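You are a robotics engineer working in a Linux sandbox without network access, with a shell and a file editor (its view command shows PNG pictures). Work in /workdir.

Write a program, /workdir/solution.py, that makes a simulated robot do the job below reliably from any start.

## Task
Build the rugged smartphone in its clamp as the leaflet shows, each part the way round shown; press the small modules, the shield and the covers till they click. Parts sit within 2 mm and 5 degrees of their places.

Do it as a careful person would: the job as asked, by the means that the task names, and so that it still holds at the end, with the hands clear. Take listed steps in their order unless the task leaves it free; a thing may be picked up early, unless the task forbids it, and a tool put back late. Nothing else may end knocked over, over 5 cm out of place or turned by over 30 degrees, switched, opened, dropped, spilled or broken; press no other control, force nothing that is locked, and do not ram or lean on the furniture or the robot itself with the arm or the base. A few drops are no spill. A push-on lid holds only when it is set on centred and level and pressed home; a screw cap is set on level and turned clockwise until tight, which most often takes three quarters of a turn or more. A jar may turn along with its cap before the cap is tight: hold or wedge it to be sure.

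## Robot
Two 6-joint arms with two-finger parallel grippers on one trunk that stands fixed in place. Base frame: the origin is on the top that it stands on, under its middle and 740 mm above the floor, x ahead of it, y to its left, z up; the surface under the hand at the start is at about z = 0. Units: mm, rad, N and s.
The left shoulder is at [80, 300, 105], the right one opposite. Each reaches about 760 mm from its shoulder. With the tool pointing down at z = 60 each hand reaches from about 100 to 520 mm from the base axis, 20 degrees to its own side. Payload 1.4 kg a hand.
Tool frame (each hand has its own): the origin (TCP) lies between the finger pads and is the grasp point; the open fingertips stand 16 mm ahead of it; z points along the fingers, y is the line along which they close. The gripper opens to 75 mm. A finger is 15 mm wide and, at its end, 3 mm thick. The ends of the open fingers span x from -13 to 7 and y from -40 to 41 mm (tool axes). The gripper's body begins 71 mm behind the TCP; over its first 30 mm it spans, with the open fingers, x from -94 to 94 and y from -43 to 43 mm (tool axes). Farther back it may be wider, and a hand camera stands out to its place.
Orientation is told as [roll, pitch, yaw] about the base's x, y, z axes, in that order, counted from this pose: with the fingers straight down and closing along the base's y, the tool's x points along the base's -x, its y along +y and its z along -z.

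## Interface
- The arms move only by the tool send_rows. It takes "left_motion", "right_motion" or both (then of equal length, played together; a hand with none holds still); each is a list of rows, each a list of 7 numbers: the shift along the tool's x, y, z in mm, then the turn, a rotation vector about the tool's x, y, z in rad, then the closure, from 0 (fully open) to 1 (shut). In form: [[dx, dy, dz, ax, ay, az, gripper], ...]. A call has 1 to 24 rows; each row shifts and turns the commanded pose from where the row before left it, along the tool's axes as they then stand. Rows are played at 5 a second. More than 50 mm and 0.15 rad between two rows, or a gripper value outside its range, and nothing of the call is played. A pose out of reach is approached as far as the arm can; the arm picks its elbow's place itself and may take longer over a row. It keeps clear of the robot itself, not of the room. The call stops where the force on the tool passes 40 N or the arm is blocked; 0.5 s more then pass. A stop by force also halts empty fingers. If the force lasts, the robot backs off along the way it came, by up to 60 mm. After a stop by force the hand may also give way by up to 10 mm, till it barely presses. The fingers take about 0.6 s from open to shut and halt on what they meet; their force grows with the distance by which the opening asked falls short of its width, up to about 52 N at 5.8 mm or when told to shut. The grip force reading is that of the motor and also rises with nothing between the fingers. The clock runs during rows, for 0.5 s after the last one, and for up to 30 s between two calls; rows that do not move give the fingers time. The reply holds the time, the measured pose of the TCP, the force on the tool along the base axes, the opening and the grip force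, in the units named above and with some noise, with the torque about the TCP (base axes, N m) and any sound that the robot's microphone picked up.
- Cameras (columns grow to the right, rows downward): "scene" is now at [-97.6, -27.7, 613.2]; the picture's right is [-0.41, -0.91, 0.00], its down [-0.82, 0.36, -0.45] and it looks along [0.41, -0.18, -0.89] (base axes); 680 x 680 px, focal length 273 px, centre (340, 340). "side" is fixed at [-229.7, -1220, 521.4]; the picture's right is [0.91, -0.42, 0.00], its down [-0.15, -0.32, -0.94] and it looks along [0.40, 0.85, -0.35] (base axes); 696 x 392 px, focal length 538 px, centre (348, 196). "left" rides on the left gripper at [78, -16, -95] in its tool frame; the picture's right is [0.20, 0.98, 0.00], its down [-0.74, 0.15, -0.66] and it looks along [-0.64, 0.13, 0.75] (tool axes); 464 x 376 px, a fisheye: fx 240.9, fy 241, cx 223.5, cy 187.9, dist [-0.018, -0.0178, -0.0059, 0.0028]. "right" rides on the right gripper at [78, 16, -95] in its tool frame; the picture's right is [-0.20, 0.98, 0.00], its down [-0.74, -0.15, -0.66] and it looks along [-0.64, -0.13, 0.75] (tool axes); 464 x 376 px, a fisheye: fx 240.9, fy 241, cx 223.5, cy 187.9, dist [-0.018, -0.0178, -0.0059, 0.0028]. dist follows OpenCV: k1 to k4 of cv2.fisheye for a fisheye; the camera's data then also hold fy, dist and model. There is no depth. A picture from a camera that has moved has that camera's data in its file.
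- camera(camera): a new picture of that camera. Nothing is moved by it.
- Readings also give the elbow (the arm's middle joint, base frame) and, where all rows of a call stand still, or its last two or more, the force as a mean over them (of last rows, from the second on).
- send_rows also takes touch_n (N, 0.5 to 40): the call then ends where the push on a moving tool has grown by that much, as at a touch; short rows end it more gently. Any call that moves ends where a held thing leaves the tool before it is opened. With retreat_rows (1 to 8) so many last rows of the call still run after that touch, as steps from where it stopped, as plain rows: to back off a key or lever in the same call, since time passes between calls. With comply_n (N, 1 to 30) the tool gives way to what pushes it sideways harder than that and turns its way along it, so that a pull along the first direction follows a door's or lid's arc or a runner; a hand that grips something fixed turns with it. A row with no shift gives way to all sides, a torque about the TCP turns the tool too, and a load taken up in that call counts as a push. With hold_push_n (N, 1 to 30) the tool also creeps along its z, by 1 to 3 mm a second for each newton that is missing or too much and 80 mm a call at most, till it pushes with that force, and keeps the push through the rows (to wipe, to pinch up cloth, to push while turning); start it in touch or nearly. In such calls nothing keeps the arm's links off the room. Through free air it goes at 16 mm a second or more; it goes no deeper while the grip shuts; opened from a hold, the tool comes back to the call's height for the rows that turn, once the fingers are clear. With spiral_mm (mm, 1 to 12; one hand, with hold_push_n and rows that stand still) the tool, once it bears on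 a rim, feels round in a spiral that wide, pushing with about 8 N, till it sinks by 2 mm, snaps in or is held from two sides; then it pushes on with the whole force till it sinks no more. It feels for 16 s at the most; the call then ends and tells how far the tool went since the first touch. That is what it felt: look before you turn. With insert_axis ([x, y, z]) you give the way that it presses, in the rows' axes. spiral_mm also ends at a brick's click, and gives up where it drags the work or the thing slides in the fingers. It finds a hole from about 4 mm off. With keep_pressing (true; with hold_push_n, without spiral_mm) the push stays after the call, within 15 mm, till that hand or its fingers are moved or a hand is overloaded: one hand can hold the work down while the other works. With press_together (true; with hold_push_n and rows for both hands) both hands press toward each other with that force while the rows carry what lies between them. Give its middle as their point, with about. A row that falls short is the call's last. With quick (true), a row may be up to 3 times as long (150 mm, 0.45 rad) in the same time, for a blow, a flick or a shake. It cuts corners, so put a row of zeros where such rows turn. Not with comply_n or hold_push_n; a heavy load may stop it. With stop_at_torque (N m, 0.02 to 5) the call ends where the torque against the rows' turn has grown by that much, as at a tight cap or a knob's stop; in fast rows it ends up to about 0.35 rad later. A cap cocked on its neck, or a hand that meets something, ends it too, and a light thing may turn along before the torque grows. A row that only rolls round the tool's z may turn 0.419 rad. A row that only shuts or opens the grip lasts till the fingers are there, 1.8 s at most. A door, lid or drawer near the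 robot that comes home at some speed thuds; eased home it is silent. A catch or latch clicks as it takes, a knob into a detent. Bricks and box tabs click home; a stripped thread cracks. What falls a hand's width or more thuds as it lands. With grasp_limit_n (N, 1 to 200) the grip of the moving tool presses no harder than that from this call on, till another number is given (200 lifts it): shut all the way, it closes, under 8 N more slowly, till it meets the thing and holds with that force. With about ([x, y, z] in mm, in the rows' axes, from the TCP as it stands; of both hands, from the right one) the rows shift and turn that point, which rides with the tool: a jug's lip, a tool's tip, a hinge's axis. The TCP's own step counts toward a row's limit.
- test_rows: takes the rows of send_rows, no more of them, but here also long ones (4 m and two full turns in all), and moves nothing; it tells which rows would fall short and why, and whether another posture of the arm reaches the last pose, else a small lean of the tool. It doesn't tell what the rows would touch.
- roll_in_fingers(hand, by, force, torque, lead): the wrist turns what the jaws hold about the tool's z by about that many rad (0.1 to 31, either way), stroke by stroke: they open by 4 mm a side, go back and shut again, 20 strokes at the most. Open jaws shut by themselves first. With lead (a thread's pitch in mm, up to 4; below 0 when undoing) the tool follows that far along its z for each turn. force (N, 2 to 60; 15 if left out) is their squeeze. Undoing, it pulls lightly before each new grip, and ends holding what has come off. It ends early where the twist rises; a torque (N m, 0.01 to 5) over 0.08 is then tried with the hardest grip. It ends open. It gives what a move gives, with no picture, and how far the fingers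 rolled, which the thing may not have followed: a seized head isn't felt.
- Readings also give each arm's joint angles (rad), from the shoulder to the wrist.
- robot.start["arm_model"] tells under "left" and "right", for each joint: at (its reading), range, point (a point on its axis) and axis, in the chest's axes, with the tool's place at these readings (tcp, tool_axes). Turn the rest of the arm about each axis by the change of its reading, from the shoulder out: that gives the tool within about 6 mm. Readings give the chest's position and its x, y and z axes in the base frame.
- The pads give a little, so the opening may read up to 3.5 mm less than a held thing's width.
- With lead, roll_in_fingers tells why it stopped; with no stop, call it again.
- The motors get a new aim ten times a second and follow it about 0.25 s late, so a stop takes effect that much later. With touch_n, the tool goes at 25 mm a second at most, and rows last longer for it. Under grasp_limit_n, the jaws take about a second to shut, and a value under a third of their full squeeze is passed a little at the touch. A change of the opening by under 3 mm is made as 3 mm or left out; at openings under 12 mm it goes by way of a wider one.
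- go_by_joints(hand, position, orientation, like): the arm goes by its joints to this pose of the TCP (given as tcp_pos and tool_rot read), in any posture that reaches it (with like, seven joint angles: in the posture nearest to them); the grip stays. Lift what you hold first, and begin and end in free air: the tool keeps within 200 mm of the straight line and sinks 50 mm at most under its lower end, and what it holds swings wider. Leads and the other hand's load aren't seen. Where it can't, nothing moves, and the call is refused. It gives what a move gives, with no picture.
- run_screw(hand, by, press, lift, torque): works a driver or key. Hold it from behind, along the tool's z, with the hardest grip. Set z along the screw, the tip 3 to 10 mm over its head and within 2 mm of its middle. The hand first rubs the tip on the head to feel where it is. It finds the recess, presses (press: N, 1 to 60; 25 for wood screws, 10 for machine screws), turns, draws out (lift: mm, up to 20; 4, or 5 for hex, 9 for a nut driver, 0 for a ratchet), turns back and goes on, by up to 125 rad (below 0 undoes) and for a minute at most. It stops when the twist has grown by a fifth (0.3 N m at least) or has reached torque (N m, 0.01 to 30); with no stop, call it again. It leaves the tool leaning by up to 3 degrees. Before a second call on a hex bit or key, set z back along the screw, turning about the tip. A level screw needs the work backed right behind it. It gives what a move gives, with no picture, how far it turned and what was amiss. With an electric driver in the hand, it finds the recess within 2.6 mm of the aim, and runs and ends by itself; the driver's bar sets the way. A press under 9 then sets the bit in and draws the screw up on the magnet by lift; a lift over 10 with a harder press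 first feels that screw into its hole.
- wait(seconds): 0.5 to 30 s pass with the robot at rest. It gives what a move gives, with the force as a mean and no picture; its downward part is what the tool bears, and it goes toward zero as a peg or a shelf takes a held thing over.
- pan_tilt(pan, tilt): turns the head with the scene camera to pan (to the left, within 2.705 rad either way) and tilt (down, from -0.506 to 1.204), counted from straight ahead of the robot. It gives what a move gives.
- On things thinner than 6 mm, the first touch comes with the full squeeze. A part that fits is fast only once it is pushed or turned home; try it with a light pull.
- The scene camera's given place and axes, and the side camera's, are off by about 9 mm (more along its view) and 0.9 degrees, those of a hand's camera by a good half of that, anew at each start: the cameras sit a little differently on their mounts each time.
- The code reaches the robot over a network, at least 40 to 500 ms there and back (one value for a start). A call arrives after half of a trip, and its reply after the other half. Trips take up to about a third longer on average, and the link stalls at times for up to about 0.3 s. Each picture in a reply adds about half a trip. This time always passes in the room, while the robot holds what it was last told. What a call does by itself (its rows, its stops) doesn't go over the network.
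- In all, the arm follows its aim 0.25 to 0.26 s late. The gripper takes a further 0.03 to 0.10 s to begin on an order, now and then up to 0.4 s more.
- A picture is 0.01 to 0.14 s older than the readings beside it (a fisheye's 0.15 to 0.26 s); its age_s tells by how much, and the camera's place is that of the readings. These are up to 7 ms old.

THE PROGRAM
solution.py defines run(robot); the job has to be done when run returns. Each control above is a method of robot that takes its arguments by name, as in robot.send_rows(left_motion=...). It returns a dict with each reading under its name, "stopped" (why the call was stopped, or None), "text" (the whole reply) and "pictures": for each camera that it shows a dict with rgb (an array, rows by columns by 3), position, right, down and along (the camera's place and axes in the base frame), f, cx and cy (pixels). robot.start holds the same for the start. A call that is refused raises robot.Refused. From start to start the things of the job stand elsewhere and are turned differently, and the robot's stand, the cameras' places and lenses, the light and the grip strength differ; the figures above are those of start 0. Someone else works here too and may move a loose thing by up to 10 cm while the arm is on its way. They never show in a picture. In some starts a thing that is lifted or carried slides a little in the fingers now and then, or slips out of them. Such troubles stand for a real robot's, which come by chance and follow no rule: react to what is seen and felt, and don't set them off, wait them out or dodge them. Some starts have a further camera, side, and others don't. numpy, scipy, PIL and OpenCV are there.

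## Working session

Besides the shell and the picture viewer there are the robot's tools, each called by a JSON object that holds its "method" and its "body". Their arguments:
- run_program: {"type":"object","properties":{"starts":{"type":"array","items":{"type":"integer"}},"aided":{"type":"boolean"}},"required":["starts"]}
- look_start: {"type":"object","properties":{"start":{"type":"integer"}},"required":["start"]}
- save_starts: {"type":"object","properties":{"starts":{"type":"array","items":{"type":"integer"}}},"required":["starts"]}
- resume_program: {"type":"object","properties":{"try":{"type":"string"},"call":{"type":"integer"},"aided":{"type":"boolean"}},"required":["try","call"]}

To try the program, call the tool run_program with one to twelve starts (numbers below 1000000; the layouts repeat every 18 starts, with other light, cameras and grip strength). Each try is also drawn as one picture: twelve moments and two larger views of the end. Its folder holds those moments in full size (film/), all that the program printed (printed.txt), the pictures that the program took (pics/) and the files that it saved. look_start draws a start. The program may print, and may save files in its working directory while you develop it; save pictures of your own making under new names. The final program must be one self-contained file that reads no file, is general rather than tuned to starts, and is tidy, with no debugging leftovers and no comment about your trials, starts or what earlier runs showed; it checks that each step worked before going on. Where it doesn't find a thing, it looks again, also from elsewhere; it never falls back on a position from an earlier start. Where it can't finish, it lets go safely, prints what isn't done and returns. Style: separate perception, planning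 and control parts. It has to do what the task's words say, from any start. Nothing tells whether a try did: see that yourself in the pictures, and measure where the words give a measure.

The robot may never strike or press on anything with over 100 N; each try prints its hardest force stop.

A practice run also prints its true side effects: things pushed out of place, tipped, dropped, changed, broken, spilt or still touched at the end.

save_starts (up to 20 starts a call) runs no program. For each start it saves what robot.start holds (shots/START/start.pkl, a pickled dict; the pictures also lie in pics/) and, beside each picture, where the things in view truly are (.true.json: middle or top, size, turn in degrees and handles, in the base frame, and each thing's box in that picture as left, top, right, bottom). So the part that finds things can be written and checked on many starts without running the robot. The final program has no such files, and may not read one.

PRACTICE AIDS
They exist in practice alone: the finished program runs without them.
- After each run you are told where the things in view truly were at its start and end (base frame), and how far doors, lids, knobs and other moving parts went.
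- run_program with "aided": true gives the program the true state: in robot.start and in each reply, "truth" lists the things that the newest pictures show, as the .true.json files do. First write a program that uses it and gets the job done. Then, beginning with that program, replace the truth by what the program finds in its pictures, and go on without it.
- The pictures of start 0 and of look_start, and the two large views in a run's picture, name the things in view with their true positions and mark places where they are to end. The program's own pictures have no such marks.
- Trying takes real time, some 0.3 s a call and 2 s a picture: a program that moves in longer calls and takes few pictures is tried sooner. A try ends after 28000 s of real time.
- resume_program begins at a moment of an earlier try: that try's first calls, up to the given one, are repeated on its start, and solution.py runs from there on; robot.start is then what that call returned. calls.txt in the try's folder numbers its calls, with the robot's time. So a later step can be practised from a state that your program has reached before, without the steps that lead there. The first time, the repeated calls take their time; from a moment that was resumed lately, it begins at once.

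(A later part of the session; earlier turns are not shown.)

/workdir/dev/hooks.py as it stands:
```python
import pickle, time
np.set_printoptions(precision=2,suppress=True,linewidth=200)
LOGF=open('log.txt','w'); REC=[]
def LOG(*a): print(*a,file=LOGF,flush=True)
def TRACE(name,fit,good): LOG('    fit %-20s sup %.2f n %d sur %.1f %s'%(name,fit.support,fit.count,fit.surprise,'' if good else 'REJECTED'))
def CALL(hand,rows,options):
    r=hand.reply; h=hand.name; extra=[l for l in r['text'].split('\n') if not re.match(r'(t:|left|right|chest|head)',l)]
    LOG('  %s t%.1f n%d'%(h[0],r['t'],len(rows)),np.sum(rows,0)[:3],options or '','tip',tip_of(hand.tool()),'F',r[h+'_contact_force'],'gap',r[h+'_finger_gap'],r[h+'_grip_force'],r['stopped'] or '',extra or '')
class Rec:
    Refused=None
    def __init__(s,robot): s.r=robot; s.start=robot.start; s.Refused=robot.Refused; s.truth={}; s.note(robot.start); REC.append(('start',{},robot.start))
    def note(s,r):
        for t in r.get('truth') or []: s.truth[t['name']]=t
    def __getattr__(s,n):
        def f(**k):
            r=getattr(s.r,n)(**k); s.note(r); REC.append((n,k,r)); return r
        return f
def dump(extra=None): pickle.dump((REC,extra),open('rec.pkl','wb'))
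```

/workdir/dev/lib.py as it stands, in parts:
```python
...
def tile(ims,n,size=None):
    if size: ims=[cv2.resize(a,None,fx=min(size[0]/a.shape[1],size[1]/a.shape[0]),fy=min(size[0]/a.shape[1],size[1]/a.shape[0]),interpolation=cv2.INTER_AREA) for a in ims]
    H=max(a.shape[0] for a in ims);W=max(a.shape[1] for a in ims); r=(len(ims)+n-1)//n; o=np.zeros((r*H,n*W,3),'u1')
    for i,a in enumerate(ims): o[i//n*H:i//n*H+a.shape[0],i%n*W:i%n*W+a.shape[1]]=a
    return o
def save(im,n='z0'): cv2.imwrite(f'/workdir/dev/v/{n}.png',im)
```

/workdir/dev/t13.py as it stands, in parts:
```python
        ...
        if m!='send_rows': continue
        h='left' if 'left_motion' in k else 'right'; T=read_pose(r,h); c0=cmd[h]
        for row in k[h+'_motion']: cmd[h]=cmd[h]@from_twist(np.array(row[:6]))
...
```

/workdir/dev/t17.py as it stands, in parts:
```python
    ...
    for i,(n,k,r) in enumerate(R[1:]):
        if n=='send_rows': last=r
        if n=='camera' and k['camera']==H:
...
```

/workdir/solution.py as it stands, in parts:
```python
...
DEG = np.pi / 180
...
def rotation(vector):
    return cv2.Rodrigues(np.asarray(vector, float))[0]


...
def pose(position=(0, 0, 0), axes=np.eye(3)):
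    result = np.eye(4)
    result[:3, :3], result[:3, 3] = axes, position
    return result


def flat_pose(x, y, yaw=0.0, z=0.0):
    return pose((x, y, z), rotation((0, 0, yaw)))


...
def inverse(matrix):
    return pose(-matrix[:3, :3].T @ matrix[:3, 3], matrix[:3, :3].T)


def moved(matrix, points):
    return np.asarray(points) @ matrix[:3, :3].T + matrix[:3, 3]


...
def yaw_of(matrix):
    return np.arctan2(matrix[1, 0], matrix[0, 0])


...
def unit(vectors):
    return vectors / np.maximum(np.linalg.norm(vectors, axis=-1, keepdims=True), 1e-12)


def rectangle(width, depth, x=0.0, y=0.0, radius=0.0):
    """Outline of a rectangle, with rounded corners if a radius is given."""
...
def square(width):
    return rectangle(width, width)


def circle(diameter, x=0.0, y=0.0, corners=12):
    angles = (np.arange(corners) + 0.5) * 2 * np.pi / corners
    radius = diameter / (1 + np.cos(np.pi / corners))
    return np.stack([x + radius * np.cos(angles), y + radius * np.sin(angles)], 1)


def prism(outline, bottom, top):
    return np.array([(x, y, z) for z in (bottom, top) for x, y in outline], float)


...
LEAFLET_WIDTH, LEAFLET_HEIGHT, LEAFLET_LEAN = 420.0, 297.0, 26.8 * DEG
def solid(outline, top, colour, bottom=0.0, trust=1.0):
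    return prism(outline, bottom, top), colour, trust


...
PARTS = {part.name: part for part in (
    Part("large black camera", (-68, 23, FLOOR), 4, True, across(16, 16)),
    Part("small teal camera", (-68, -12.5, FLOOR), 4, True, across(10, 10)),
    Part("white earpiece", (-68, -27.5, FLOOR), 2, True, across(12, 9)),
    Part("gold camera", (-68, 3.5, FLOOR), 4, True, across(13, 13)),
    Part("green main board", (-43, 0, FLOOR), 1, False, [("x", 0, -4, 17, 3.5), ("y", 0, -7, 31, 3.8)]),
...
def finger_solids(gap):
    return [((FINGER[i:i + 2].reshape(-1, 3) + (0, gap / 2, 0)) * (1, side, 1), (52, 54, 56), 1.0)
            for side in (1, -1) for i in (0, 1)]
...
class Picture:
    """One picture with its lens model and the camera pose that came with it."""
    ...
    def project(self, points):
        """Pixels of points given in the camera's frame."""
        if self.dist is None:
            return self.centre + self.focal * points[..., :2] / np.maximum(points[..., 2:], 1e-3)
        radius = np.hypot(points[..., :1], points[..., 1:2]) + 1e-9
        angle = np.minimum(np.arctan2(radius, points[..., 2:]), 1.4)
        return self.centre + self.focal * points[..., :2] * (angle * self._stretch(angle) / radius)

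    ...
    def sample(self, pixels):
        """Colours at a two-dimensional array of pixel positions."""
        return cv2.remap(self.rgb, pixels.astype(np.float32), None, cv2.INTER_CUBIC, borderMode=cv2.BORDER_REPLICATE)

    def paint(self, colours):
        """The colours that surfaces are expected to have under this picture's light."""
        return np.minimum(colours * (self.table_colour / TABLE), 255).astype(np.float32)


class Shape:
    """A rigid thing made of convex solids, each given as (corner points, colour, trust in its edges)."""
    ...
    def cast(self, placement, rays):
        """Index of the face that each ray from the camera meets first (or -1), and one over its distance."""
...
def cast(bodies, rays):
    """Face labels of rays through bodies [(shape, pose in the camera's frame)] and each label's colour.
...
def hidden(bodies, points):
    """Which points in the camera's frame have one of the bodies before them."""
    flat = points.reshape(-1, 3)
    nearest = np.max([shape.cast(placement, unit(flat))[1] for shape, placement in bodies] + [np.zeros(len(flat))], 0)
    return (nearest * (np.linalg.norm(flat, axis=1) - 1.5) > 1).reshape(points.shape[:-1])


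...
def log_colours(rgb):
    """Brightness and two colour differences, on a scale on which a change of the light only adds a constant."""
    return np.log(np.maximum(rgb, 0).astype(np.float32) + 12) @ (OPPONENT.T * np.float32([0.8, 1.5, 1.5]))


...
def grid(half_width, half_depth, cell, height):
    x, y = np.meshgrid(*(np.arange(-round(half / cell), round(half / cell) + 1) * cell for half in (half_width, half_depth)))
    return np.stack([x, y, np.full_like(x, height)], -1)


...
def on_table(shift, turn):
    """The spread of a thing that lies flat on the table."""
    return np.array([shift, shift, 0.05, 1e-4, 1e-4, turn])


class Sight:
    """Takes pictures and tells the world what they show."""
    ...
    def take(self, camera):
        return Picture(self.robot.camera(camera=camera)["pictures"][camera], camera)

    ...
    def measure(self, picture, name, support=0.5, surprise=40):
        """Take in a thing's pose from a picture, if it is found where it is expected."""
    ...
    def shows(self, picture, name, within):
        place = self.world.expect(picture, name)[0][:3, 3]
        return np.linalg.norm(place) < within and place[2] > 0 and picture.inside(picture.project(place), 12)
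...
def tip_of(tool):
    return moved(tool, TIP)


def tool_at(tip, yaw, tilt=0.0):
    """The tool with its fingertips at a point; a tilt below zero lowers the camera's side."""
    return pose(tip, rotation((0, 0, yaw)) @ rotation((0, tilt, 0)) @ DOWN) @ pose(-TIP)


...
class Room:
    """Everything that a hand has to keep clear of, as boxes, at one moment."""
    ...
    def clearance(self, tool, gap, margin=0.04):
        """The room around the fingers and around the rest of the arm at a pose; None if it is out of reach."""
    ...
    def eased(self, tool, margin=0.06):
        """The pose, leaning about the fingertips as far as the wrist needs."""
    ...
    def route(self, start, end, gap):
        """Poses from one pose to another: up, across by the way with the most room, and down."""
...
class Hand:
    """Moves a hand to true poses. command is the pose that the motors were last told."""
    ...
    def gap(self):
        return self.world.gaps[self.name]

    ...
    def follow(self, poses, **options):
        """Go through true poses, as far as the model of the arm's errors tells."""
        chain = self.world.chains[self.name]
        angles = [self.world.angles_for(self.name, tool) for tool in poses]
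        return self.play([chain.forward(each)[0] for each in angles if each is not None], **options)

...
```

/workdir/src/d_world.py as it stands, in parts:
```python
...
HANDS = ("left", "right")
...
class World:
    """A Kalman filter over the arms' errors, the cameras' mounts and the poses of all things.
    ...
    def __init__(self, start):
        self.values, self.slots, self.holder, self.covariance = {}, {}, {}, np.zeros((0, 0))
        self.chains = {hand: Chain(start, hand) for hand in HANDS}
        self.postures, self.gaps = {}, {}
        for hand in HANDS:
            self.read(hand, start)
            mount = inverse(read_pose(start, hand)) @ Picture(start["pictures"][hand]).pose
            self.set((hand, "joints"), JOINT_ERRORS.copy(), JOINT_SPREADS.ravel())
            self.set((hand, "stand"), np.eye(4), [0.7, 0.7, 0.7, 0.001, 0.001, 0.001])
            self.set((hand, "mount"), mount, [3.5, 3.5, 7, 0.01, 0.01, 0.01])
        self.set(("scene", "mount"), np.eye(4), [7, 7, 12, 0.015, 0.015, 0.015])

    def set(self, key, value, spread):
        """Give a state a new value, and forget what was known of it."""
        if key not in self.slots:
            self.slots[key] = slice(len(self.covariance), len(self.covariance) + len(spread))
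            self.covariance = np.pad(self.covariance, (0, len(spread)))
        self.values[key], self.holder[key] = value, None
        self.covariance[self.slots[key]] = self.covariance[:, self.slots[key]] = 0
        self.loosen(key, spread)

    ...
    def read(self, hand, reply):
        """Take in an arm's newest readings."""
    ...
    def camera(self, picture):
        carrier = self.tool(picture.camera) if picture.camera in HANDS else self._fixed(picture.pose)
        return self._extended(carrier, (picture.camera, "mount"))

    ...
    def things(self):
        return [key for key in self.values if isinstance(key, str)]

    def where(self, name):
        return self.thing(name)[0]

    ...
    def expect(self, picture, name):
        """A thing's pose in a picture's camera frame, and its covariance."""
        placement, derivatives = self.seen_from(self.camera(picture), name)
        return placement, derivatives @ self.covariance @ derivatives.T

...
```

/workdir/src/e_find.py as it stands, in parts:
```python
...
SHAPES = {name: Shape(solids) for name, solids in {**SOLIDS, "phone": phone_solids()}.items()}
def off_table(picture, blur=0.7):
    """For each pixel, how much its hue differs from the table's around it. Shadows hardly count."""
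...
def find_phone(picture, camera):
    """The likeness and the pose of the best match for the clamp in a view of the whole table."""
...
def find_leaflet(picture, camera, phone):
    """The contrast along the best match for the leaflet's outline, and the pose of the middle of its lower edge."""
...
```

```bash
cd /workdir && cat >> src/e_find.py <<'E'


def scenery(leaflet, chains):
    """Rough shapes of what stands fixed on the table, each with its pose."""
    sheet = prism(rectangle(3, LEAFLET_WIDTH, 1.5), 0, LEAFLET_HEIGHT) @ rotation((0, LEAFLET_LEAN, 0)).T
    foot = Shape([solid(rectangle(76, 200), 20, (50, 50, 50)), solid(square(72), 145, (50, 50, 50))])
    return [(Shape([(sheet, (220, 220, 215), 1.0), solid(rectangle(193, LEAFLET_WIDTH, 96.5), 4, (220, 220, 215))]), leaflet),
            (Shape([solid(circle(90), 25, (90, 90, 90)), solid(square(44), 600, (50, 50, 50))]), pose()),
            *[(foot, pose(chain.points[0] * (1, 1, 0))) for chain in chains.values()]]


def patches(picture, camera, bodies, within):
    """What lies on the table and is none of the bodies: the middle, the width and the colour of each patch."""
    foreign = off_table(picture) > 0.22
    pixels = np.argwhere(foreign)[:, ::-1]
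    rays = picture.rays(pixels)
    distance = (camera[2, 3] - 4) / np.maximum(-rays @ camera[2, :3], 1e-3)
    near = (distance < within + 80) & picture.inside(pixels)
    known = np.zeros(foreign.shape, np.uint8)
    known[foreign] = ~near
    known[pixels[near, 1], pixels[near, 0]] = cast(bodies, rays[near])[0] > 0
    free = ndimage.binary_fill_holes(foreign & (cv2.dilate(known, np.ones((3, 3))) == 0))
    depth = cv2.GaussianBlur(cv2.distanceTransform(np.uint8(free), cv2.DIST_L2, 5), (0, 0), 0.8)
    found = []
    while depth.max() > 1.5 and len(found) < 30:
        row, column = np.unravel_index(depth.argmax(), depth.shape)
        radius, ray = float(depth[row, column]), picture.rays(np.array([column, row], float))
        distance = (camera[2, 3] - 4) / max(-ray @ camera[2, :3], 1e-3)
        disc = cv2.circle(np.zeros_like(known), (int(column), int(row)), int(radius), 1, -1)
        if distance < within:
            found.append((moved(camera, ray * distance), 2 * radius * distance / picture.focal[0], picture.rgb[disc > 0].mean(0)))
        cv2.circle(depth, (int(column), int(row)), int(1.8 * radius + 3), 0, -1)
    return found


def mean_colour(part):
    """The colour of a part's middle, as seen from all around at a slant."""
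    shape, half, colours = SHAPES[part.name], part.size[:2].min() / 2, []
    for quarter in range(4):
        placement = pose((0, 0, 300), rotation((0.75 * np.pi, 0, 0))) @ flat_pose(0, 0, quarter * np.pi / 2 + 0.4, -4)
        labels, paints = cast([(shape, placement)], unit(grid(0.8 * half, 0.8 * half, half / 8, 300)))
        colours.append(paints[labels[labels > 0]].mean(0))
    return np.mean(colours, 0)


MEAN_COLOURS = {name: mean_colour(part) for name, part in PARTS.items()}


def resemblance(picture, shape, placement, others):
    """How well the colours on and around a shape agree with the picture (up to 1), and the share of it that shows."""
    corners = picture.project(moved(placement, shape.corners))
    low, high = corners.min(0), corners.max(0)
    cell = np.clip((high - low).mean() / 50, 0.5, 3)
    border = 2 + 0.06 * (high - low).mean()
    pixels = grid(*((high - low) / 2 + border), cell, 0)[..., :2] + (low + high) / 2
    rays = picture.rays(pixels)
    labels, colours = cast([(shape, placement)] + list(others), rays)
    whole, own = cast([(shape, placement)], rays)[0] > 0, (labels > 0) & (labels <= len(shape.planes))
    inside = picture.inside(pixels)
    if (own & inside).sum() < 12:
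        return 0.0, 0.0
    rim = (ndimage.distance_transform_edt(~own) <= border / cell) & (labels == 0) & inside
    model = cv2.GaussianBlur(picture.paint(colours)[labels], (0, 0), np.hypot(0.9, 0.7) / cell)
    error = log_colours(cv2.GaussianBlur(picture.sample(pixels), (0, 0), 0.7 / cell)) - log_colours(model)
    error[..., 0] -= np.clip(np.median(error[(own | rim) & inside, 0]), -0.6, 0.3)
    agreement = np.exp(-0.5 * ((error / (0.3, 0.25, 0.25)) ** 2).sum(2))
    weight = (own & inside) + 0.7 * rim
    return float((agreement * weight).sum() / weight.sum()), float((own & inside).sum() / whole.sum())
E
python - <<'E'
p='/workdir/src/d_world.py'; s=open(p).read()
s=s.replace("self.postures, self.gaps = {}, {}","self.postures, self.gaps, self.lost = {}, {}, set()")
s=s.replace("        self.values[key], self.holder[key] = value, None\n","        self.values[key], self.holder[key] = value, None\n        self.lost.discard(key)\n")
s=s.replace("return [key for key in self.values if isinstance(key, str)]","return [key for key in self.values if isinstance(key, str) and key not in self.lost]")
open(p,'w').write(s)
E
cat > dev/e10.py <<'E'
CELLS = grid(330, 840, 30, 0).reshape(-1, 3) + (300, 0, 0)
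class Exp:
    def __init__(s,robot):
        s.robot=robot=Rec(robot); s.w=w=World(robot.start); s.sight=Sight(robot,w); s.hands={h:Hand(robot,w,h) for h in HANDS}; s.seated=set(); s.out=None
        sp=Picture(robot.start['pictures']['scene'],'scene'); P=find_phone(sp,sp.pose)[1]; s.leaflet=find_leaflet(sp,sp.pose,P)[1]
        w.set('phone',P,on_table(15,0.04)); pics={h:Picture(robot.start['pictures'][h],h) for h in HANDS}
        for h in HANDS: s.sight.measure(pics[h],h,0.4)
        for h in HANDS: s.park(h)
        sp=s.sight.take('scene')
        for h in HANDS:
            c=w.where('phone')[:3,3]; foot=w.chains[h].points[0]; az=np.arctan2(*(c-foot)[1::-1])
            for dy,back,z,tilt in ((0,70,100,0),(0.9,20,70,0),(-0.9,20,70,0),(0,0,55,-0.3)):
                yaw=az+dy; tip=c-back*np.array([np.cos(yaw),np.sin(yaw),0])*-0.3; tip[2]=z; v=(tip-foot)*(1,1,0); tip-=unit(v)*max(np.linalg.norm(v)-480,0)
                s.go(h,tool_at(tip,yaw,tilt)); s.look(h)
            s.park(h)
        s.sight.measure(sp,'phone',0.3); s.leaflet=find_leaflet(sp,w.camera(sp)[0],w.where('phone'))[1]
        L=robot.truth['leaflet']; T=flat_pose(*L['centre'][:2],(L['yaw']+90)*DEG)@pose((-96,0,0)); print('leaflet',(s.leaflet-T)[:2,3],(yaw_of(s.leaflet)-yaw_of(T))/DEG)
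        views=[]; sc=scenery(s.leaflet,w.chains)
        for h in HANDS:
            room=s.room(h); foot=w.chains[h].points[0]*(1,1,0); M=w.values[h,'mount']
            for radius,heading,roll in itertools.product((190,280,370),np.arange(-100,101,25)*DEG,np.array((0,-65,65,-110,110))*DEG):
                tool=room.eased(tool_at(foot+(radius*np.cos(heading),radius*np.sin(heading),115),heading+roll)); c=room.clearance(tool,0)
                if c and min(c)>5:
                    C=inverse(tool@M); local=moved(C,CELLS); B=[(Shape(finger_solids(0)),inverse(M))]+[(a,C@b) for a,b in sc]
                    views.append((h,tool,pics[h].inside(pics[h].project(local),25)&(np.linalg.norm(local,axis=1)<360)&~hidden(B,local)))
        reach=np.min([np.linalg.norm(CELLS-c.points[0]*(1,1,0),axis=1) for c in w.chains.values()],0)
        interest=((reach<540)&(reach>80)&(CELLS[:,0]>20))*np.exp(-np.linalg.norm(CELLS-w.where('phone')[:3,3],axis=1)/300); I0=interest.sum(); n=0
        while n<20:
            h,tool,shown=max(views,key=lambda v:interest[v[2]].sum()*(1 if v[0]==s.out else 0.5)/(1+np.linalg.norm(tip_of(v[1])-tip_of(s.w.where(v[0])))/600))
            if interest[shown].sum()<0.012*I0: break
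            s.use(h); s.hands[h].closure=1.0; s.go(h,tool); s.look(h); interest[shown]*=0.05; n+=1
        LOG('views',n,len(views),interest.sum()/I0)
    def room(s,h,without=()): return Room(s.w,s.leaflet,s.seated,h,without)
    def go(s,h,T):
        H=s.hands[h]; room=s.room(h); r=room.route(H.tool(),room.eased(T),H.gap()); return H.follow(r+r[-1:])
    def park(s,h):
        sg=1 if h=='left' else -1; s.go(h,tool_at((266,sg*441,120),sg*0.6))
    def use(s,h):
        if s.out and s.out!=h: s.park(s.out)
        s.out=h
    def look(s,h):
        p=s.sight.take(h); LOG('look',h,len(REC)-1)
        if s.sight.shows(p,'phone',330): s.sight.measure(p,'phone',0.4)
        s.sight.measure(p,h,0.3)
def run(robot):
  try: e=Exp(robot)
  finally: dump()
E
cat src/[a-h]_*.py dev/hooks.py dev/e10.py > solution.py; sed -i "s/def camera(s,camera): d=dict(s.start\['pictures'\]\[camera\]); d\['rgb'\]=.*; return/def camera(s,camera): d=dict(s.start['pictures'][camera]); d['rgb']=d['rgb'] if camera=='scene' else d['rgb']*0+np.uint8(TABLE); return/" dev/fake.py; for s in 7 10; do OMP_NUM_THREADS=1 python dev/fake.py $s; tail -1 /tmp/fk/log.txt; done
```

```text
leaflet [14.57 -0.09] 0.0
4.493696689605713 57
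views 13 244 0.11107825449431534
leaflet [ 5.63 -0.79] 1.0
4.423250436782837 58
views 13 244 0.09373356037265915
```

{"method": "run_program", "body": {"starts": [18,21,22,25,26,28,29,32], "aided": true}}

```text
start 18: the program ran to its end; ended at 109 s after 45 calls; force stops 0; side effects: none; picture: runs/014_start18/film.png
truly, at the start (base frame, mm): green main board middle [193.0, 18.0, 4.0], turned 5.0 degrees; silver battery middle [109.0, 69.0, 5.0], turned 41.0 degrees; large black camera middle [351.0, -106.0, 4.0], turned -136.0 degrees; gold camera middle [322.0, 42.0, 4.0], turned 40.0 degrees; small teal camera middle [164.0, -233.0, 4.0], turned -169.0 degrees; white earpiece middle [374.0, -7.0, 4.0], turned -77.0 degrees; loudspeaker middle [355.0, -204.0, 4.0], turned -64.0 degrees; blue charging module middle [355.0, -276.0, 4.0], turned -103.0 degrees; yellow card reader middle [244.0, -436.0, 3.0], turned -24.0 degrees; silver buzzer middle [186.0, -473.0, 3.0], turned 51.0 degrees; red headphone jack middle [187.0, -87.0, 4.0], turned -59.0 degrees; black camera cover middle [378.0, -391.0, 7.0], turned 180.0 degrees; grey speaker cover middle [278.0, -334.0, 7.0], turned -164.0 degrees; orange battery door middle [174.0, -348.0, 7.0], turned 157.0 degrees; copper shield middle [172.0, 164.0, 3.0], turned 75.0 degrees; leaflet middle [511.0, -123.0, 133.0], turned -91.0 degrees
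truly, at the end (base frame, mm): green main board middle [193.0, 18.0, 4.0], turned 5.0 degrees; silver battery middle [109.0, 69.0, 5.0], turned 41.0 degrees; large black camera middle [351.0, -106.0, 4.0], turned -136.0 degrees; gold camera middle [322.0, 42.0, 4.0], turned 40.0 degrees; small teal camera middle [164.0, -233.0, 4.0], turned -169.0 degrees; white earpiece middle [374.0, -7.0, 4.0], turned -77.0 degrees; loudspeaker middle [355.0, -204.0, 4.0], turned -64.0 degrees; blue charging module middle [355.0, -276.0, 4.0], turned -103.0 degrees; yellow card reader middle [244.0, -436.0, 3.0], turned -24.0 degrees; silver buzzer middle [186.0, -473.0, 3.0], turned 51.0 degrees; red headphone jack middle [187.0, -87.0, 4.0], turned -59.0 degrees; black camera cover middle [378.0, -391.0, 7.0], turned 180.0 degrees; grey speaker cover middle [278.0, -334.0, 7.0], turned -164.0 degrees; orange battery door middle [174.0, -348.0, 7.0], turned 157.0 degrees; copper shield middle [172.0, 164.0, 3.0], turned 75.0 degrees; leaflet middle [511.0, -123.0, 133.0], turned -91.0 degrees
leaflet [-0.43  0.89] 0.0

start 21: the program ran to its end; ended at 134 s after 57 calls; force stops 0; side effects: none; picture: runs/014_start21/film.png
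truly, at the start (base frame, mm): green main board middle [514.0, 317.0, 4.0], turned 96.0 degrees; silver battery middle [192.0, 316.0, 5.0], turned 25.0 degrees; large black camera middle [171.0, 51.0, 4.0], turned -134.0 degrees; gold camera middle [279.0, 176.0, 4.0], turned 75.0 degrees; small teal camera middle [347.0, 210.0, 4.0], turned -114.0 degrees; white earpiece middle [443.0, -44.0, 4.0], turned -134.0 degrees; loudspeaker middle [487.0, -295.0, 4.0], turned -160.0 degrees; blue charging module middle [465.0, 123.0, 4.0], turned 169.0 degrees; yellow card reader middle [452.0, -7.0, 3.0], turned -104.0 degrees; silver buzzer middle [465.0, -89.0, 3.0], turned 179.0 degrees; red headphone jack middle [293.0, 306.0, 4.0], turned 41.0 degrees; black camera cover middle [311.0, -327.0, 7.0], turned 62.0 degrees; grey speaker cover middle [192.0, -179.0, 7.0], turned -36.0 degrees; orange battery door middle [381.0, -176.0, 7.0], turned -24.0 degrees; copper shield middle [363.0, 266.0, 3.0], turned -39.0 degrees; leaflet middle [615.0, 31.0, 133.0], turned -89.0 degrees
truly, at the end (base frame, mm): green main board middle [514.0, 317.0, 4.0], turned 96.0 degrees; silver battery middle [192.0, 316.0, 5.0], turned 25.0 degrees; large black camera middle [171.0, 51.0, 4.0], turned -134.0 degrees; gold camera middle [279.0, 176.0, 4.0], turned 75.0 degrees; small teal camera middle [347.0, 210.0, 4.0], turned -114.0 degrees; white earpiece middle [443.0, -44.0, 4.0], turned -134.0 degrees; loudspeaker middle [487.0, -295.0, 4.0], turned -160.0 degrees; blue charging module middle [465.0, 123.0, 4.0], turned 169.0 degrees; yellow card reader middle [452.0, -7.0, 3.0], turned -104.0 degrees; silver buzzer middle [465.0, -89.0, 3.0], turned 179.0 degrees; red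 headphone jack middle [293.0, 306.0, 4.0], turned 41.0 degrees; black camera cover middle [311.0, -327.0, 7.0], turned 62.0 degrees; grey speaker cover middle [192.0, -179.0, 7.0], turned -36.0 degrees; orange battery door middle [381.0, -176.0, 7.0], turned -24.0 degrees; copper shield middle [363.0, 266.0, 3.0], turned -39.0 degrees
leaflet [-3.51  1.25] 0.0

start 22: the program ran to its end; ended at 148 s after 58 calls; force stops 0; side effects: none; picture: runs/014_start22/film.png
truly, at the start (base frame, mm): green main board middle [253.0, 162.0, 4.0], turned 46.0 degrees; silver battery middle [376.0, 225.0, 5.0], turned 105.0 degrees; large black camera middle [225.0, 97.0, 4.0], turned -171.0 degrees; gold camera middle [482.0, 27.0, 4.0], turned 28.0 degrees; small teal camera middle [224.0, 316.0, 4.0], turned 154.0 degrees; white earpiece middle [467.0, 163.0, 4.0], turned -58.0 degrees; loudspeaker middle [390.0, -232.0, 4.0], turned 153.0 degrees; blue charging module middle [415.0, -187.0, 4.0], turned -98.0 degrees; yellow card reader middle [502.0, -212.0, 3.0], turned 102.0 degrees; silver buzzer middle [275.0, -25.0, 3.0], turned -161.0 degrees; red headphone jack middle [364.0, 163.0, 4.0], turned 131.0 degrees; black camera cover middle [484.0, -318.0, 7.0], turned -151.0 degrees; grey speaker cover middle [236.0, -320.0, 7.0], turned -54.0 degrees; orange battery door middle [202.0, -198.0, 7.0], turned -25.0 degrees; copper shield middle [339.0, 112.0, 3.0], turned -89.0 degrees; leaflet middle [607.0, 26.0, 133.0], turned -90.0 degrees
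truly, at the end (base frame, mm): green main board middle [253.0, 162.0, 4.0], turned 46.0 degrees; silver battery middle [376.0, 225.0, 5.0], turned 105.0 degrees; large black camera middle [225.0, 97.0, 4.0], turned -171.0 degrees; gold camera middle [482.0, 27.0, 4.0], turned 28.0 degrees; loudspeaker middle [390.0, -232.0, 4.0], turned 153.0 degrees; blue charging module middle [415.0, -187.0, 4.0], turned -98.0 degrees; yellow card reader middle [502.0, -212.0, 3.0], turned 102.0 degrees; silver buzzer middle [275.0, -25.0, 3.0], turned -161.0 degrees; red headphone jack middle [364.0, 163.0, 4.0], turned 131.0 degrees; black camera cover middle [484.0, -318.0, 7.0], turned -151.0 degrees; grey speaker cover middle [236.0, -320.0, 7.0], turned -54.0 degrees; orange battery door middle [202.0, -198.0, 7.0], turned -25.0 degrees; copper shield middle [339.0, 112.0, 3.0], turned -89.0 degrees
leaflet [14.53 -1.79] 1.0

start 25: the program ran to its end; ended at 148 s after 53 calls; force stops 0; side effects: none; picture: runs/014_start25/film.png
truly, at the start (base frame, mm): green main board middle [223.0, -198.0, 4.0], turned -106.0 degrees; silver battery middle [97.0, -51.0, 5.0], turned -173.0 degrees; large black camera middle [275.0, 36.0, 4.0], turned -110.0 degrees; gold camera middle [353.0, 112.0, 4.0], turned 3.0 degrees; small teal camera middle [426.0, -57.0, 4.0], turned -7.0 degrees; white earpiece middle [178.0, 58.0, 4.0], turned -92.0 degrees; loudspeaker middle [239.0, -510.0, 4.0], turned 81.0 degrees; blue charging module middle [399.0, -258.0, 4.0], turned 22.0 degrees; yellow card reader middle [300.0, -535.0, 3.0], turned -68.0 degrees; silver buzzer middle [350.0, 1.0, 3.0], turned 96.0 degrees; red headphone jack middle [159.0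, -327.0, 4.0], turned -45.0 degrees; black camera cover middle [412.0, -486.0, 7.0], turned -109.0 degrees; grey speaker cover middle [91.0, -465.0, 7.0], turned 27.0 degrees; orange battery door middle [390.0, -670.0, 7.0], turned 140.0 degrees; copper shield middle [189.0, -39.0, 3.0], turned -64.0 degrees; leaflet middle [574.0, -200.0, 133.0], turned -90.0 degrees
truly, at the end (base frame, mm): green main board middle [223.0, -198.0, 4.0], turned -106.0 degrees; silver battery middle [97.0, -51.0, 5.0], turned -173.0 degrees; large black camera middle [275.0, 36.0, 4.0], turned -110.0 degrees; gold camera middle [353.0, 112.0, 4.0], turned 3.0 degrees; white earpiece middle [178.0, 58.0, 4.0], turned -92.0 degrees; loudspeaker middle [239.0, -510.0, 4.0], turned 81.0 degrees; blue charging module middle [399.0, -258.0, 4.0], turned 22.0 degrees; yellow card reader middle [300.0, -535.0, 3.0], turned -68.0 degrees; silver buzzer middle [350.0, 1.0, 3.0], turned 96.0 degrees; red headphone jack middle [159.0, -327.0, 4.0], turned -45.0 degrees; black camera cover middle [412.0, -486.0, 7.0], turned -109.0 degrees; grey speaker cover middle [91.0, -465.0, 7.0], turned 27.0 degrees; orange battery door middle [390.0, -670.0, 7.0], turned 140.0 degrees; copper shield middle [189.0, -39.0, 3.0], turned -64.0 degrees; leaflet middle [574.0, -200.0, 133.0], turned -90.0 degrees
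leaflet [-1.47 -9.15] -2.0

start 26: the program ran to its end; ended at 126 s after 52 calls; force stops 0; side effects: none; picture: runs/014_start26/film.png
truly, at the start (base frame, mm): green main board middle [135.0, -24.0, 4.0], turned -39.0 degrees; silver battery middle [237.0, 269.0, 5.0], turned 5.0 degrees; large black camera middle [295.0, 190.0, 4.0], turned 169.0 degrees; gold camera middle [429.0, -60.0, 4.0], turned -26.0 degrees; small teal camera middle [168.0, 344.0, 4.0], turned -126.0 degrees; white earpiece middle [114.0, 127.0, 4.0], turned -83.0 degrees; loudspeaker middle [407.0, -425.0, 4.0], turned 147.0 degrees; blue charging module middle [297.0, -320.0, 4.0], turned -149.0 degrees; yellow card reader middle [211.0, -46.0, 3.0], turned -19.0 degrees; silver buzzer middle [385.0, -200.0, 3.0], turned 86.0 degrees; red headphone jack middle [413.0, 65.0, 4.0], turned -22.0 degrees; black camera cover middle [388.0, -283.0, 7.0], turned 146.0 degrees; grey speaker cover middle [272.0, -224.0, 7.0], turned 173.0 degrees; orange battery door middle [223.0, -372.0, 7.0], turned -145.0 degrees; copper shield middle [62.0, 56.0, 3.0], turned 104.0 degrees; leaflet middle [570.0, -47.0, 133.0], turned -89.0 degrees
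truly, at the end (base frame, mm): green main board middle [135.0, -24.0, 4.0], turned -39.0 degrees; silver battery middle [237.0, 269.0, 5.0], turned 5.0 degrees; large black camera middle [295.0, 190.0, 4.0], turned 169.0 degrees; gold camera middle [429.0, -60.0, 4.0], turned -26.0 degrees; small teal camera middle [168.0, 344.0, 4.0], turned -126.0 degrees; white earpiece middle [114.0, 127.0, 4.0], turned -83.0 degrees; loudspeaker middle [407.0, -425.0, 4.0], turned 147.0 degrees; blue charging module middle [297.0, -320.0, 4.0], turned -149.0 degrees; yellow card reader middle [211.0, -46.0, 3.0], turned -19.0 degrees; silver buzzer middle [385.0, -200.0, 3.0], turned 86.0 degrees; red headphone jack middle [413.0, 65.0, 4.0], turned -22.0 degrees; black camera cover middle [388.0, -283.0, 7.0], turned 146.0 degrees; grey speaker cover middle [272.0, -224.0, 7.0], turned 173.0 degrees; orange battery door middle [223.0, -372.0, 7.0], turned -145.0 degrees; copper shield middle [62.0, 56.0, 3.0], turned 104.0 degrees
leaflet [ 1.78 -7.22] -1.0

start 28: the program ran to its end; ended at 136 s after 54 calls; force stops 0; side effects: none; picture: runs/014_start28/film.png
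truly, at the start (base frame, mm): green main board middle [293.0, 115.0, 4.0], turned -107.0 degrees; silver battery middle [175.0, 174.0, 5.0], turned 115.0 degrees; large black camera middle [238.0, 317.0, 4.0], turned 26.0 degrees; gold camera middle [464.0, 219.0, 4.0], turned 160.0 degrees; small teal camera middle [487.0, 450.0, 4.0], turned 7.0 degrees; white earpiece middle [285.0, 418.0, 4.0], turned -170.0 degrees; loudspeaker middle [377.0, -216.0, 4.0], turned 71.0 degrees; blue charging module middle [471.0, 284.0, 4.0], turned 96.0 degrees; yellow card reader middle [420.0, -26.0, 3.0], turned 95.0 degrees; silver buzzer middle [298.0, 11.0, 3.0], turned -154.0 degrees; red headphone jack middle [371.0, 295.0, 4.0], turned 105.0 degrees; black camera cover middle [479.0, -228.0, 7.0], turned 163.0 degrees; grey speaker cover middle [443.0, -117.0, 7.0], turned -129.0 degrees; orange battery door middle [242.0, -183.0, 7.0], turned -156.0 degrees; copper shield middle [303.0, 491.0, 3.0], turned 118.0 degrees; leaflet middle [612.0, 137.0, 133.0], turned -90.0 degrees
truly, at the end (base frame, mm): green main board middle [293.0, 115.0, 4.0], turned -107.0 degrees; silver battery middle [175.0, 174.0, 5.0], turned 115.0 degrees; large black camera middle [238.0, 317.0, 4.0], turned 26.0 degrees; gold camera middle [464.0, 219.0, 4.0], turned 160.0 degrees; small teal camera middle [487.0, 450.0, 4.0], turned 7.0 degrees; white earpiece middle [285.0, 418.0, 4.0], turned -170.0 degrees; loudspeaker middle [377.0, -216.0, 4.0], turned 71.0 degrees; blue charging module middle [471.0, 284.0, 4.0], turned 96.0 degrees; yellow card reader middle [420.0, -26.0, 3.0], turned 95.0 degrees; silver buzzer middle [298.0, 11.0, 3.0], turned -154.0 degrees; red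 headphone jack middle [371.0, 295.0, 4.0], turned 105.0 degrees; black camera cover middle [479.0, -228.0, 7.0], turned 163.0 degrees; grey speaker cover middle [443.0, -117.0, 7.0], turned -129.0 degrees; orange battery door middle [242.0, -183.0, 7.0], turned -156.0 degrees; copper shield middle [303.0, 491.0, 3.0], turned 118.0 degrees
leaflet [10.18 -9.62] -1.0

start 29: the program ran to its end; ended at 128 s after 54 calls; force stops 0; side effects: none; picture: runs/014_start29/film.png
truly, at the start (base frame, mm): green main board middle [345.0, 225.0, 4.0], turned -167.0 degrees; silver battery middle [160.0, 230.0, 5.0], turned -76.0 degrees; large black camera middle [214.0, 103.0, 4.0], turned 54.0 degrees; gold camera middle [249.0, 139.0, 4.0], turned -163.0 degrees; small teal camera middle [443.0, 39.0, 4.0], turned 55.0 degrees; white earpiece middle [318.0, 126.0, 4.0], turned -122.0 degrees; loudspeaker middle [312.0, -103.0, 4.0], turned 71.0 degrees; blue charging module middle [279.0, 69.0, 4.0], turned -140.0 degrees; yellow card reader middle [462.0, 136.0, 3.0], turned -151.0 degrees; silver buzzer middle [404.0, 184.0, 3.0], turned 30.0 degrees; red headphone jack middle [128.0, -157.0, 4.0], turned -17.0 degrees; black camera cover middle [107.0, 14.0, 7.0], turned -139.0 degrees; grey speaker cover middle [475.0, -224.0, 7.0], turned 126.0 degrees; orange battery door middle [289.0, -394.0, 7.0], turned -1.0 degrees; copper shield middle [283.0, 15.0, 3.0], turned -94.0 degrees; leaflet middle [622.0, 66.0, 133.0], turned -90.0 degrees
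truly, at the end (base frame, mm): green main board middle [345.0, 225.0, 4.0], turned -167.0 degrees; silver battery middle [160.0, 230.0, 5.0], turned -76.0 degrees; large black camera middle [214.0, 103.0, 4.0], turned 54.0 degrees; gold camera middle [249.0, 139.0, 4.0], turned -163.0 degrees; small teal camera middle [443.0, 39.0, 4.0], turned 55.0 degrees; white earpiece middle [318.0, 126.0, 4.0], turned -122.0 degrees; loudspeaker middle [312.0, -103.0, 4.0], turned 71.0 degrees; blue charging module middle [279.0, 69.0, 4.0], turned -140.0 degrees; yellow card reader middle [462.0, 136.0, 3.0], turned -151.0 degrees; silver buzzer middle [404.0, 184.0, 3.0], turned 30.0 degrees; red headphone jack middle [128.0, -157.0, 4.0], turned -17.0 degrees; black camera cover middle [107.0, 14.0, 7.0], turned -139.0 degrees; grey speaker cover middle [475.0, -224.0, 7.0], turned 126.0 degrees; orange battery door middle [289.0, -394.0, 7.0], turned -1.0 degrees; copper shield middle [283.0, 15.0, 3.0], turned -94.0 degrees
leaflet [  9.86 -11.69] -1.0

start 32: the program ran to its end; ended at 122 s after 52 calls; force stops 0; side effects: none; picture: runs/014_start32/film.png
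truly, at the start (base frame, mm): green main board middle [397.0, 30.0, 4.0], turned 8.0 degrees; silver battery middle [233.0, 367.0, 5.0], turned 161.0 degrees; large black camera middle [185.0, 271.0, 4.0], turned 96.0 degrees; gold camera middle [82.0, 2.0, 4.0], turned 108.0 degrees; small teal camera middle [189.0, 174.0, 4.0], turned 103.0 degrees; white earpiece middle [259.0, 104.0, 4.0], turned 125.0 degrees; loudspeaker middle [108.0, 111.0, 4.0], turned 36.0 degrees; blue charging module middle [367.0, 200.0, 4.0], turned 135.0 degrees; yellow card reader middle [275.0, -100.0, 3.0], turned 98.0 degrees; silver buzzer middle [118.0, 53.0, 3.0], turned -8.0 degrees; red headphone jack middle [417.0, 86.0, 4.0], turned 160.0 degrees; black camera cover middle [486.0, -256.0, 7.0], turned -42.0 degrees; grey speaker cover middle [116.0, -161.0, 7.0], turned 107.0 degrees; orange battery door middle [342.0, -279.0, 7.0], turned -10.0 degrees; copper shield middle [241.0, 223.0, 3.0], turned -120.0 degrees; leaflet middle [574.0, 50.0, 133.0], turned -90.0 degrees
truly, at the end (base frame, mm): green main board middle [397.0, 30.0, 4.0], turned 8.0 degrees; silver battery middle [233.0, 367.0, 5.0], turned 161.0 degrees; large black camera middle [185.0, 271.0, 4.0], turned 96.0 degrees; gold camera middle [82.0, 2.0, 4.0], turned 108.0 degrees; small teal camera middle [189.0, 174.0, 4.0], turned 103.0 degrees; white earpiece middle [259.0, 104.0, 4.0], turned 125.0 degrees; loudspeaker middle [108.0, 111.0, 4.0], turned 36.0 degrees; blue charging module middle [367.0, 200.0, 4.0], turned 135.0 degrees; yellow card reader middle [275.0, -100.0, 3.0], turned 98.0 degrees; silver buzzer middle [118.0, 53.0, 3.0], turned -8.0 degrees; red headphone jack middle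 [417.0, 86.0, 4.0], turned 160.0 degrees; black camera cover middle [486.0, -256.0, 7.0], turned -42.0 degrees; grey speaker cover middle [116.0, -161.0, 7.0], turned 107.0 degrees; orange battery door middle [342.0, -279.0, 7.0], turned -10.0 degrees; copper shield middle [241.0, 223.0, 3.0], turned -120.0 degrees
leaflet [ -0.92 -10.31] -1.0
```

```bash
cd /workdir && cat > dev/rp.py <<'E'
# replay helpers
exec(open('/workdir/dev/lib.py').read())
def TRACE(*a): pass
def truth_pose(t): return flat_pose(*t['centre'][:2],t['yaw']*DEG)
def load(run):
    R,_=pickle.load(open(f'/workdir/runs/{run}/rec.pkl','rb')); T={}
    for n,k,r in R:
        for t in r.get('truth') or []: T.setdefault(t['name'],t)
    return R,T
E
cat > dev/t18.py <<'E'
exec(open('/workdir/dev/rp.py').read())
out=[]; ims=[]
for run in sorted(glob.glob('/workdir/runs/014_*')):
    R,T=load(run.split('/')[-1]); st=R[0][2]; w=World(st); S=Sight(None,w)
    sp=Picture(st['pictures']['scene'],'scene'); w.set('phone',find_phone(sp,sp.pose)[1],on_table(15,0.04))
    for h in HANDS: S.measure(Picture(st['pictures'][h],h),h,0.4)
    L=T['leaflet']; sc=scenery(flat_pose(*L['centre'][:2],(L['yaw']+90)*DEG)@pose((-96,0,0)),w.chains); c=0; t0=0
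    for n,k,r in R[1:]:
        if n=='send_rows': w.read('left' if 'left_motion' in k else 'right',r)
        if n=='camera' and k['camera'] in HANDS:
            h=k['camera']; p=Picture(r['pictures'][h],h); c+=1
            if S.shows(p,'phone',330): S.measure(p,'phone',0.4)
            S.measure(p,h,0.3); C=w.camera(p)[0]; Ci=inverse(C)
            B=[(a,Ci@b) for a,b in sc]+[(S.shape(x),Ci@w.where(x)) for x in ('phone',h)]
            t=time.time(); P=patches(p,C,B,400); t0+=time.time()-t
            out.append((run[-2:],c,r['pictures'][h],h,C,w.gaps[h],Ci@w.where('phone'),Ci@w.where(h),P,T,w.expect(p,'phone')))
            if run.endswith('29') and c in (9,10,12,14,17,19):
                im=np.clip(p.rgb[...,::-1]*1.3,0,255).astype('u1').copy()
                for q,wd,col in P: u=p.project(moved(Ci,q)); cv2.circle(im,(int(u[0]),int(u[1])),int(wd/2*241/np.linalg.norm(moved(Ci,q)))+3,(0,255,255),1)
                ims.append(im[::-1,::-1])
    print(run[-2:],c,t0/c)
pickle.dump(out,open('/workdir/dev/pat.pkl','wb')); save(tile(ims,3))
E
OMP_NUM_THREADS=1 python dev/t18.py
```

```text
18 18 0.02768609258863661
21 21 0.026004791259765625
22 22 0.025863593274896794
25 19 0.02589786680121171
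26 19 0.02588467848928351
28 20 0.025365960597991944
29 21 0.027188846043178012
32 20 0.027664196491241456
```

View /workdir/dev/v/z0.png

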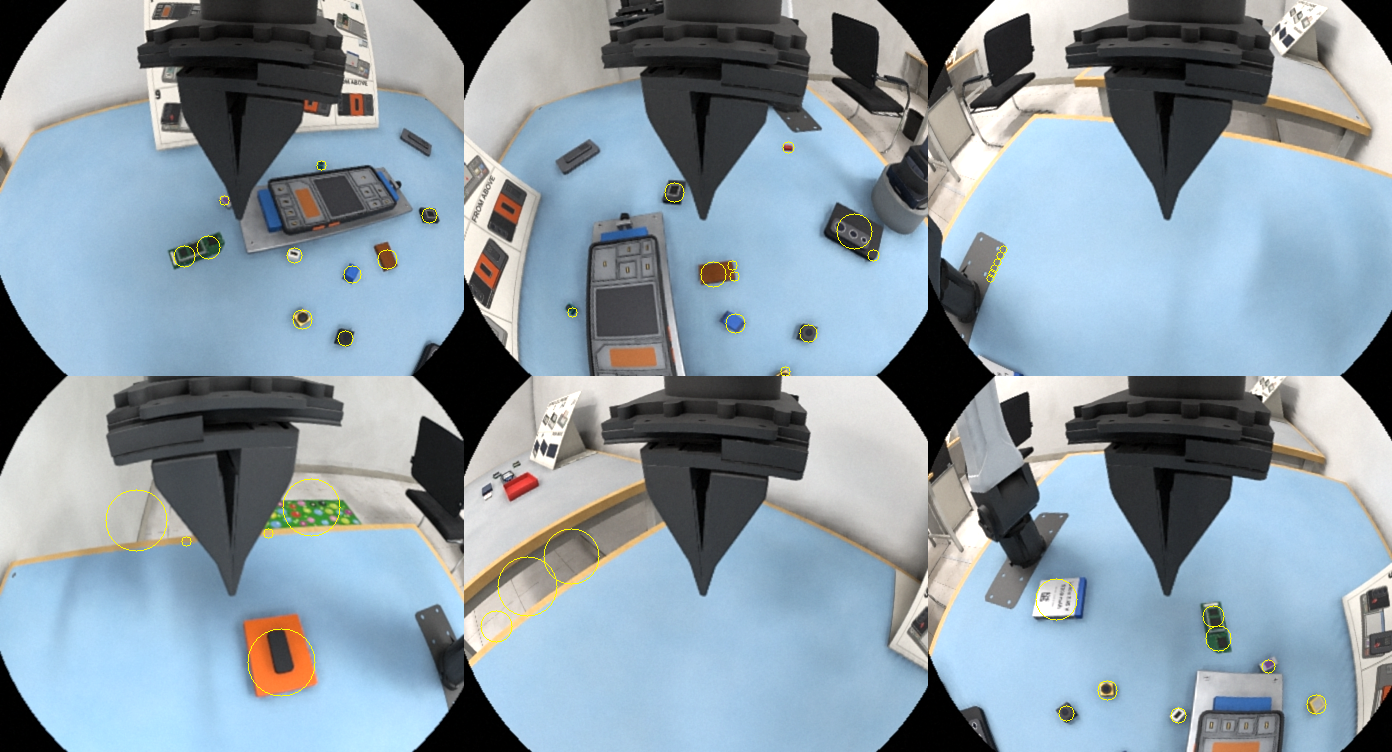

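```bash
cd /workdir && cat > dev/t19.py <<'E'
exec(open('/workdir/dev/rp.py').read())
out=pickle.load(open('/workdir/dev/pat.pkl','rb')); D={n:[] for n in PARTS}; nf=0
for run,c,pd,h,C,gap,PH,FI,P,T,_ in out:
    if c<3: continue
    p=Picture(pd,h); best={}
    for q,wd,col in P:
        n=min((n for n in PARTS if n in T),key=lambda n:np.hypot(*(q[:2]-T[n]['centre'][:2]))-PARTS[n].radius); d=np.hypot(*(q[:2]-T[n]['centre'][:2]))
        if d<PARTS[n].radius*0.6+8:
            if n not in best: best[n]=1; D[n].append(np.r_[wd/PARTS[n].size[:2].min(),log_colours(col)-log_colours(p.paint(MEAN_COLOURS[n])),d])
        else: nf+=1
print('false',nf)
for n,v in D.items(): v=np.array(v); print('%-22s'%n,len(v),np.percentile(v,10,axis=0),np.median(v,0),np.percentile(v,90,axis=0),MEAN_COLOURS[n].round())
E
OMP_NUM_THREADS=1 python dev/t19.py
```

```text
false 600
large black camera     39 [ 0.31 -0.46 -0.11 -0.16  2.52] [ 0.52 -0.27 -0.09 -0.11  6.58] [ 0.76  0.15 -0.07 -0.06 12.22] [46. 46. 50.]
small teal camera      31 [ 0.45 -0.42 -0.27 -0.3   3.64] [ 0.72 -0.16 -0.14 -0.18  7.46] [ 0.81  0.23  0.2   0.05 11.22] [33. 74. 76.]
white earpiece         42 [ 0.85 -0.08 -0.12 -0.16  2.92] [ 1.09  0.07 -0.1  -0.13  6.6 ] [ 1.21  0.2  -0.08 -0.1  10.55] [134. 134. 131.]
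gold camera            42 [ 0.51 -0.52 -0.19 -0.19  4.66] [ 0.83 -0.37 -0.13  0.03  8.53] [ 1.08  0.08 -0.1   0.18 11.7 ] [90. 78. 57.]
green main board       55 [ 0.61 -0.86 -0.38 -0.2   8.09] [ 0.8  -0.47 -0.18 -0.16 16.26] [ 0.92 -0.05  0.05 -0.13 25.97] [77. 97. 85.]
copper shield          48 [ 0.64 -0.66 -0.31 -0.48  2.88] [ 0.99 -0.4  -0.13 -0.21  7.92] [ 1.15  0.55 -0.06 -0.03 14.54] [157.  93.  54.]
red headphone jack     43 [ 1.26 -0.64 -0.58 -0.96  3.39] [ 1.47 -0.22 -0.3  -0.69  7.95] [ 1.55  0.21 -0.12 -0.52 10.46] [168.  72.  44.]
blue charging module   55 [ 0.86 -0.47  0.03  0.03  5.18] [ 1.05 -0.22  0.11  0.11 10.14] [ 1.13  0.05  0.22  0.23 14.22] [ 42.  89. 173.]
loudspeaker            35 [ 0.41 -0.54 -0.1  -0.15  3.29] [ 0.78 -0.39 -0.09 -0.13  9.66] [ 0.89  0.19 -0.08 -0.1  16.42] [88. 88. 89.]
silver buzzer          38 [ 0.73 -0.36 -0.37 -0.2   5.98] [ 0.9  -0.16 -0.2  -0.1   7.54] [ 1.01  0.19 -0.08  0.15 10.85] [140. 103. 161.]
yellow card reader     39 [ 0.94 -0.51 -0.08 -0.3   5.04] [ 1.09 -0.3  -0.06 -0.03  9.24] [ 1.15  0.11 -0.03  0.09 11.83] [168. 160. 121.]
silver battery         36 [ 0.17 -0.38 -0.13 -0.27  3.31] [ 0.59 -0.14 -0.09 -0.1   9.05] [ 0.95  0.09 -0.06 -0.08 30.58] [174. 177. 183.]
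black camera cover     29 [ 0.23 -0.5  -0.1  -0.11  6.03] [ 0.76 -0.35 -0.08 -0.09 17.89] [ 0.89  0.07 -0.07 -0.06 26.53] [59. 59. 63.]
grey speaker cover     32 [ 0.25 -0.42 -0.07 -0.08  5.2 ] [ 0.82 -0.27 -0.06 -0.07 16.16] [ 0.95  0.07 -0.05 -0.03 31.53] [80. 82. 89.]
orange battery door    30 [ 0.24 -0.3  -0.06 -0.28  9.67] [ 0.79 -0.17  0.01 -0.06 13.45] [ 1.04  0.14  0.09  0.18 31.57] [155.  84.  46.]
```

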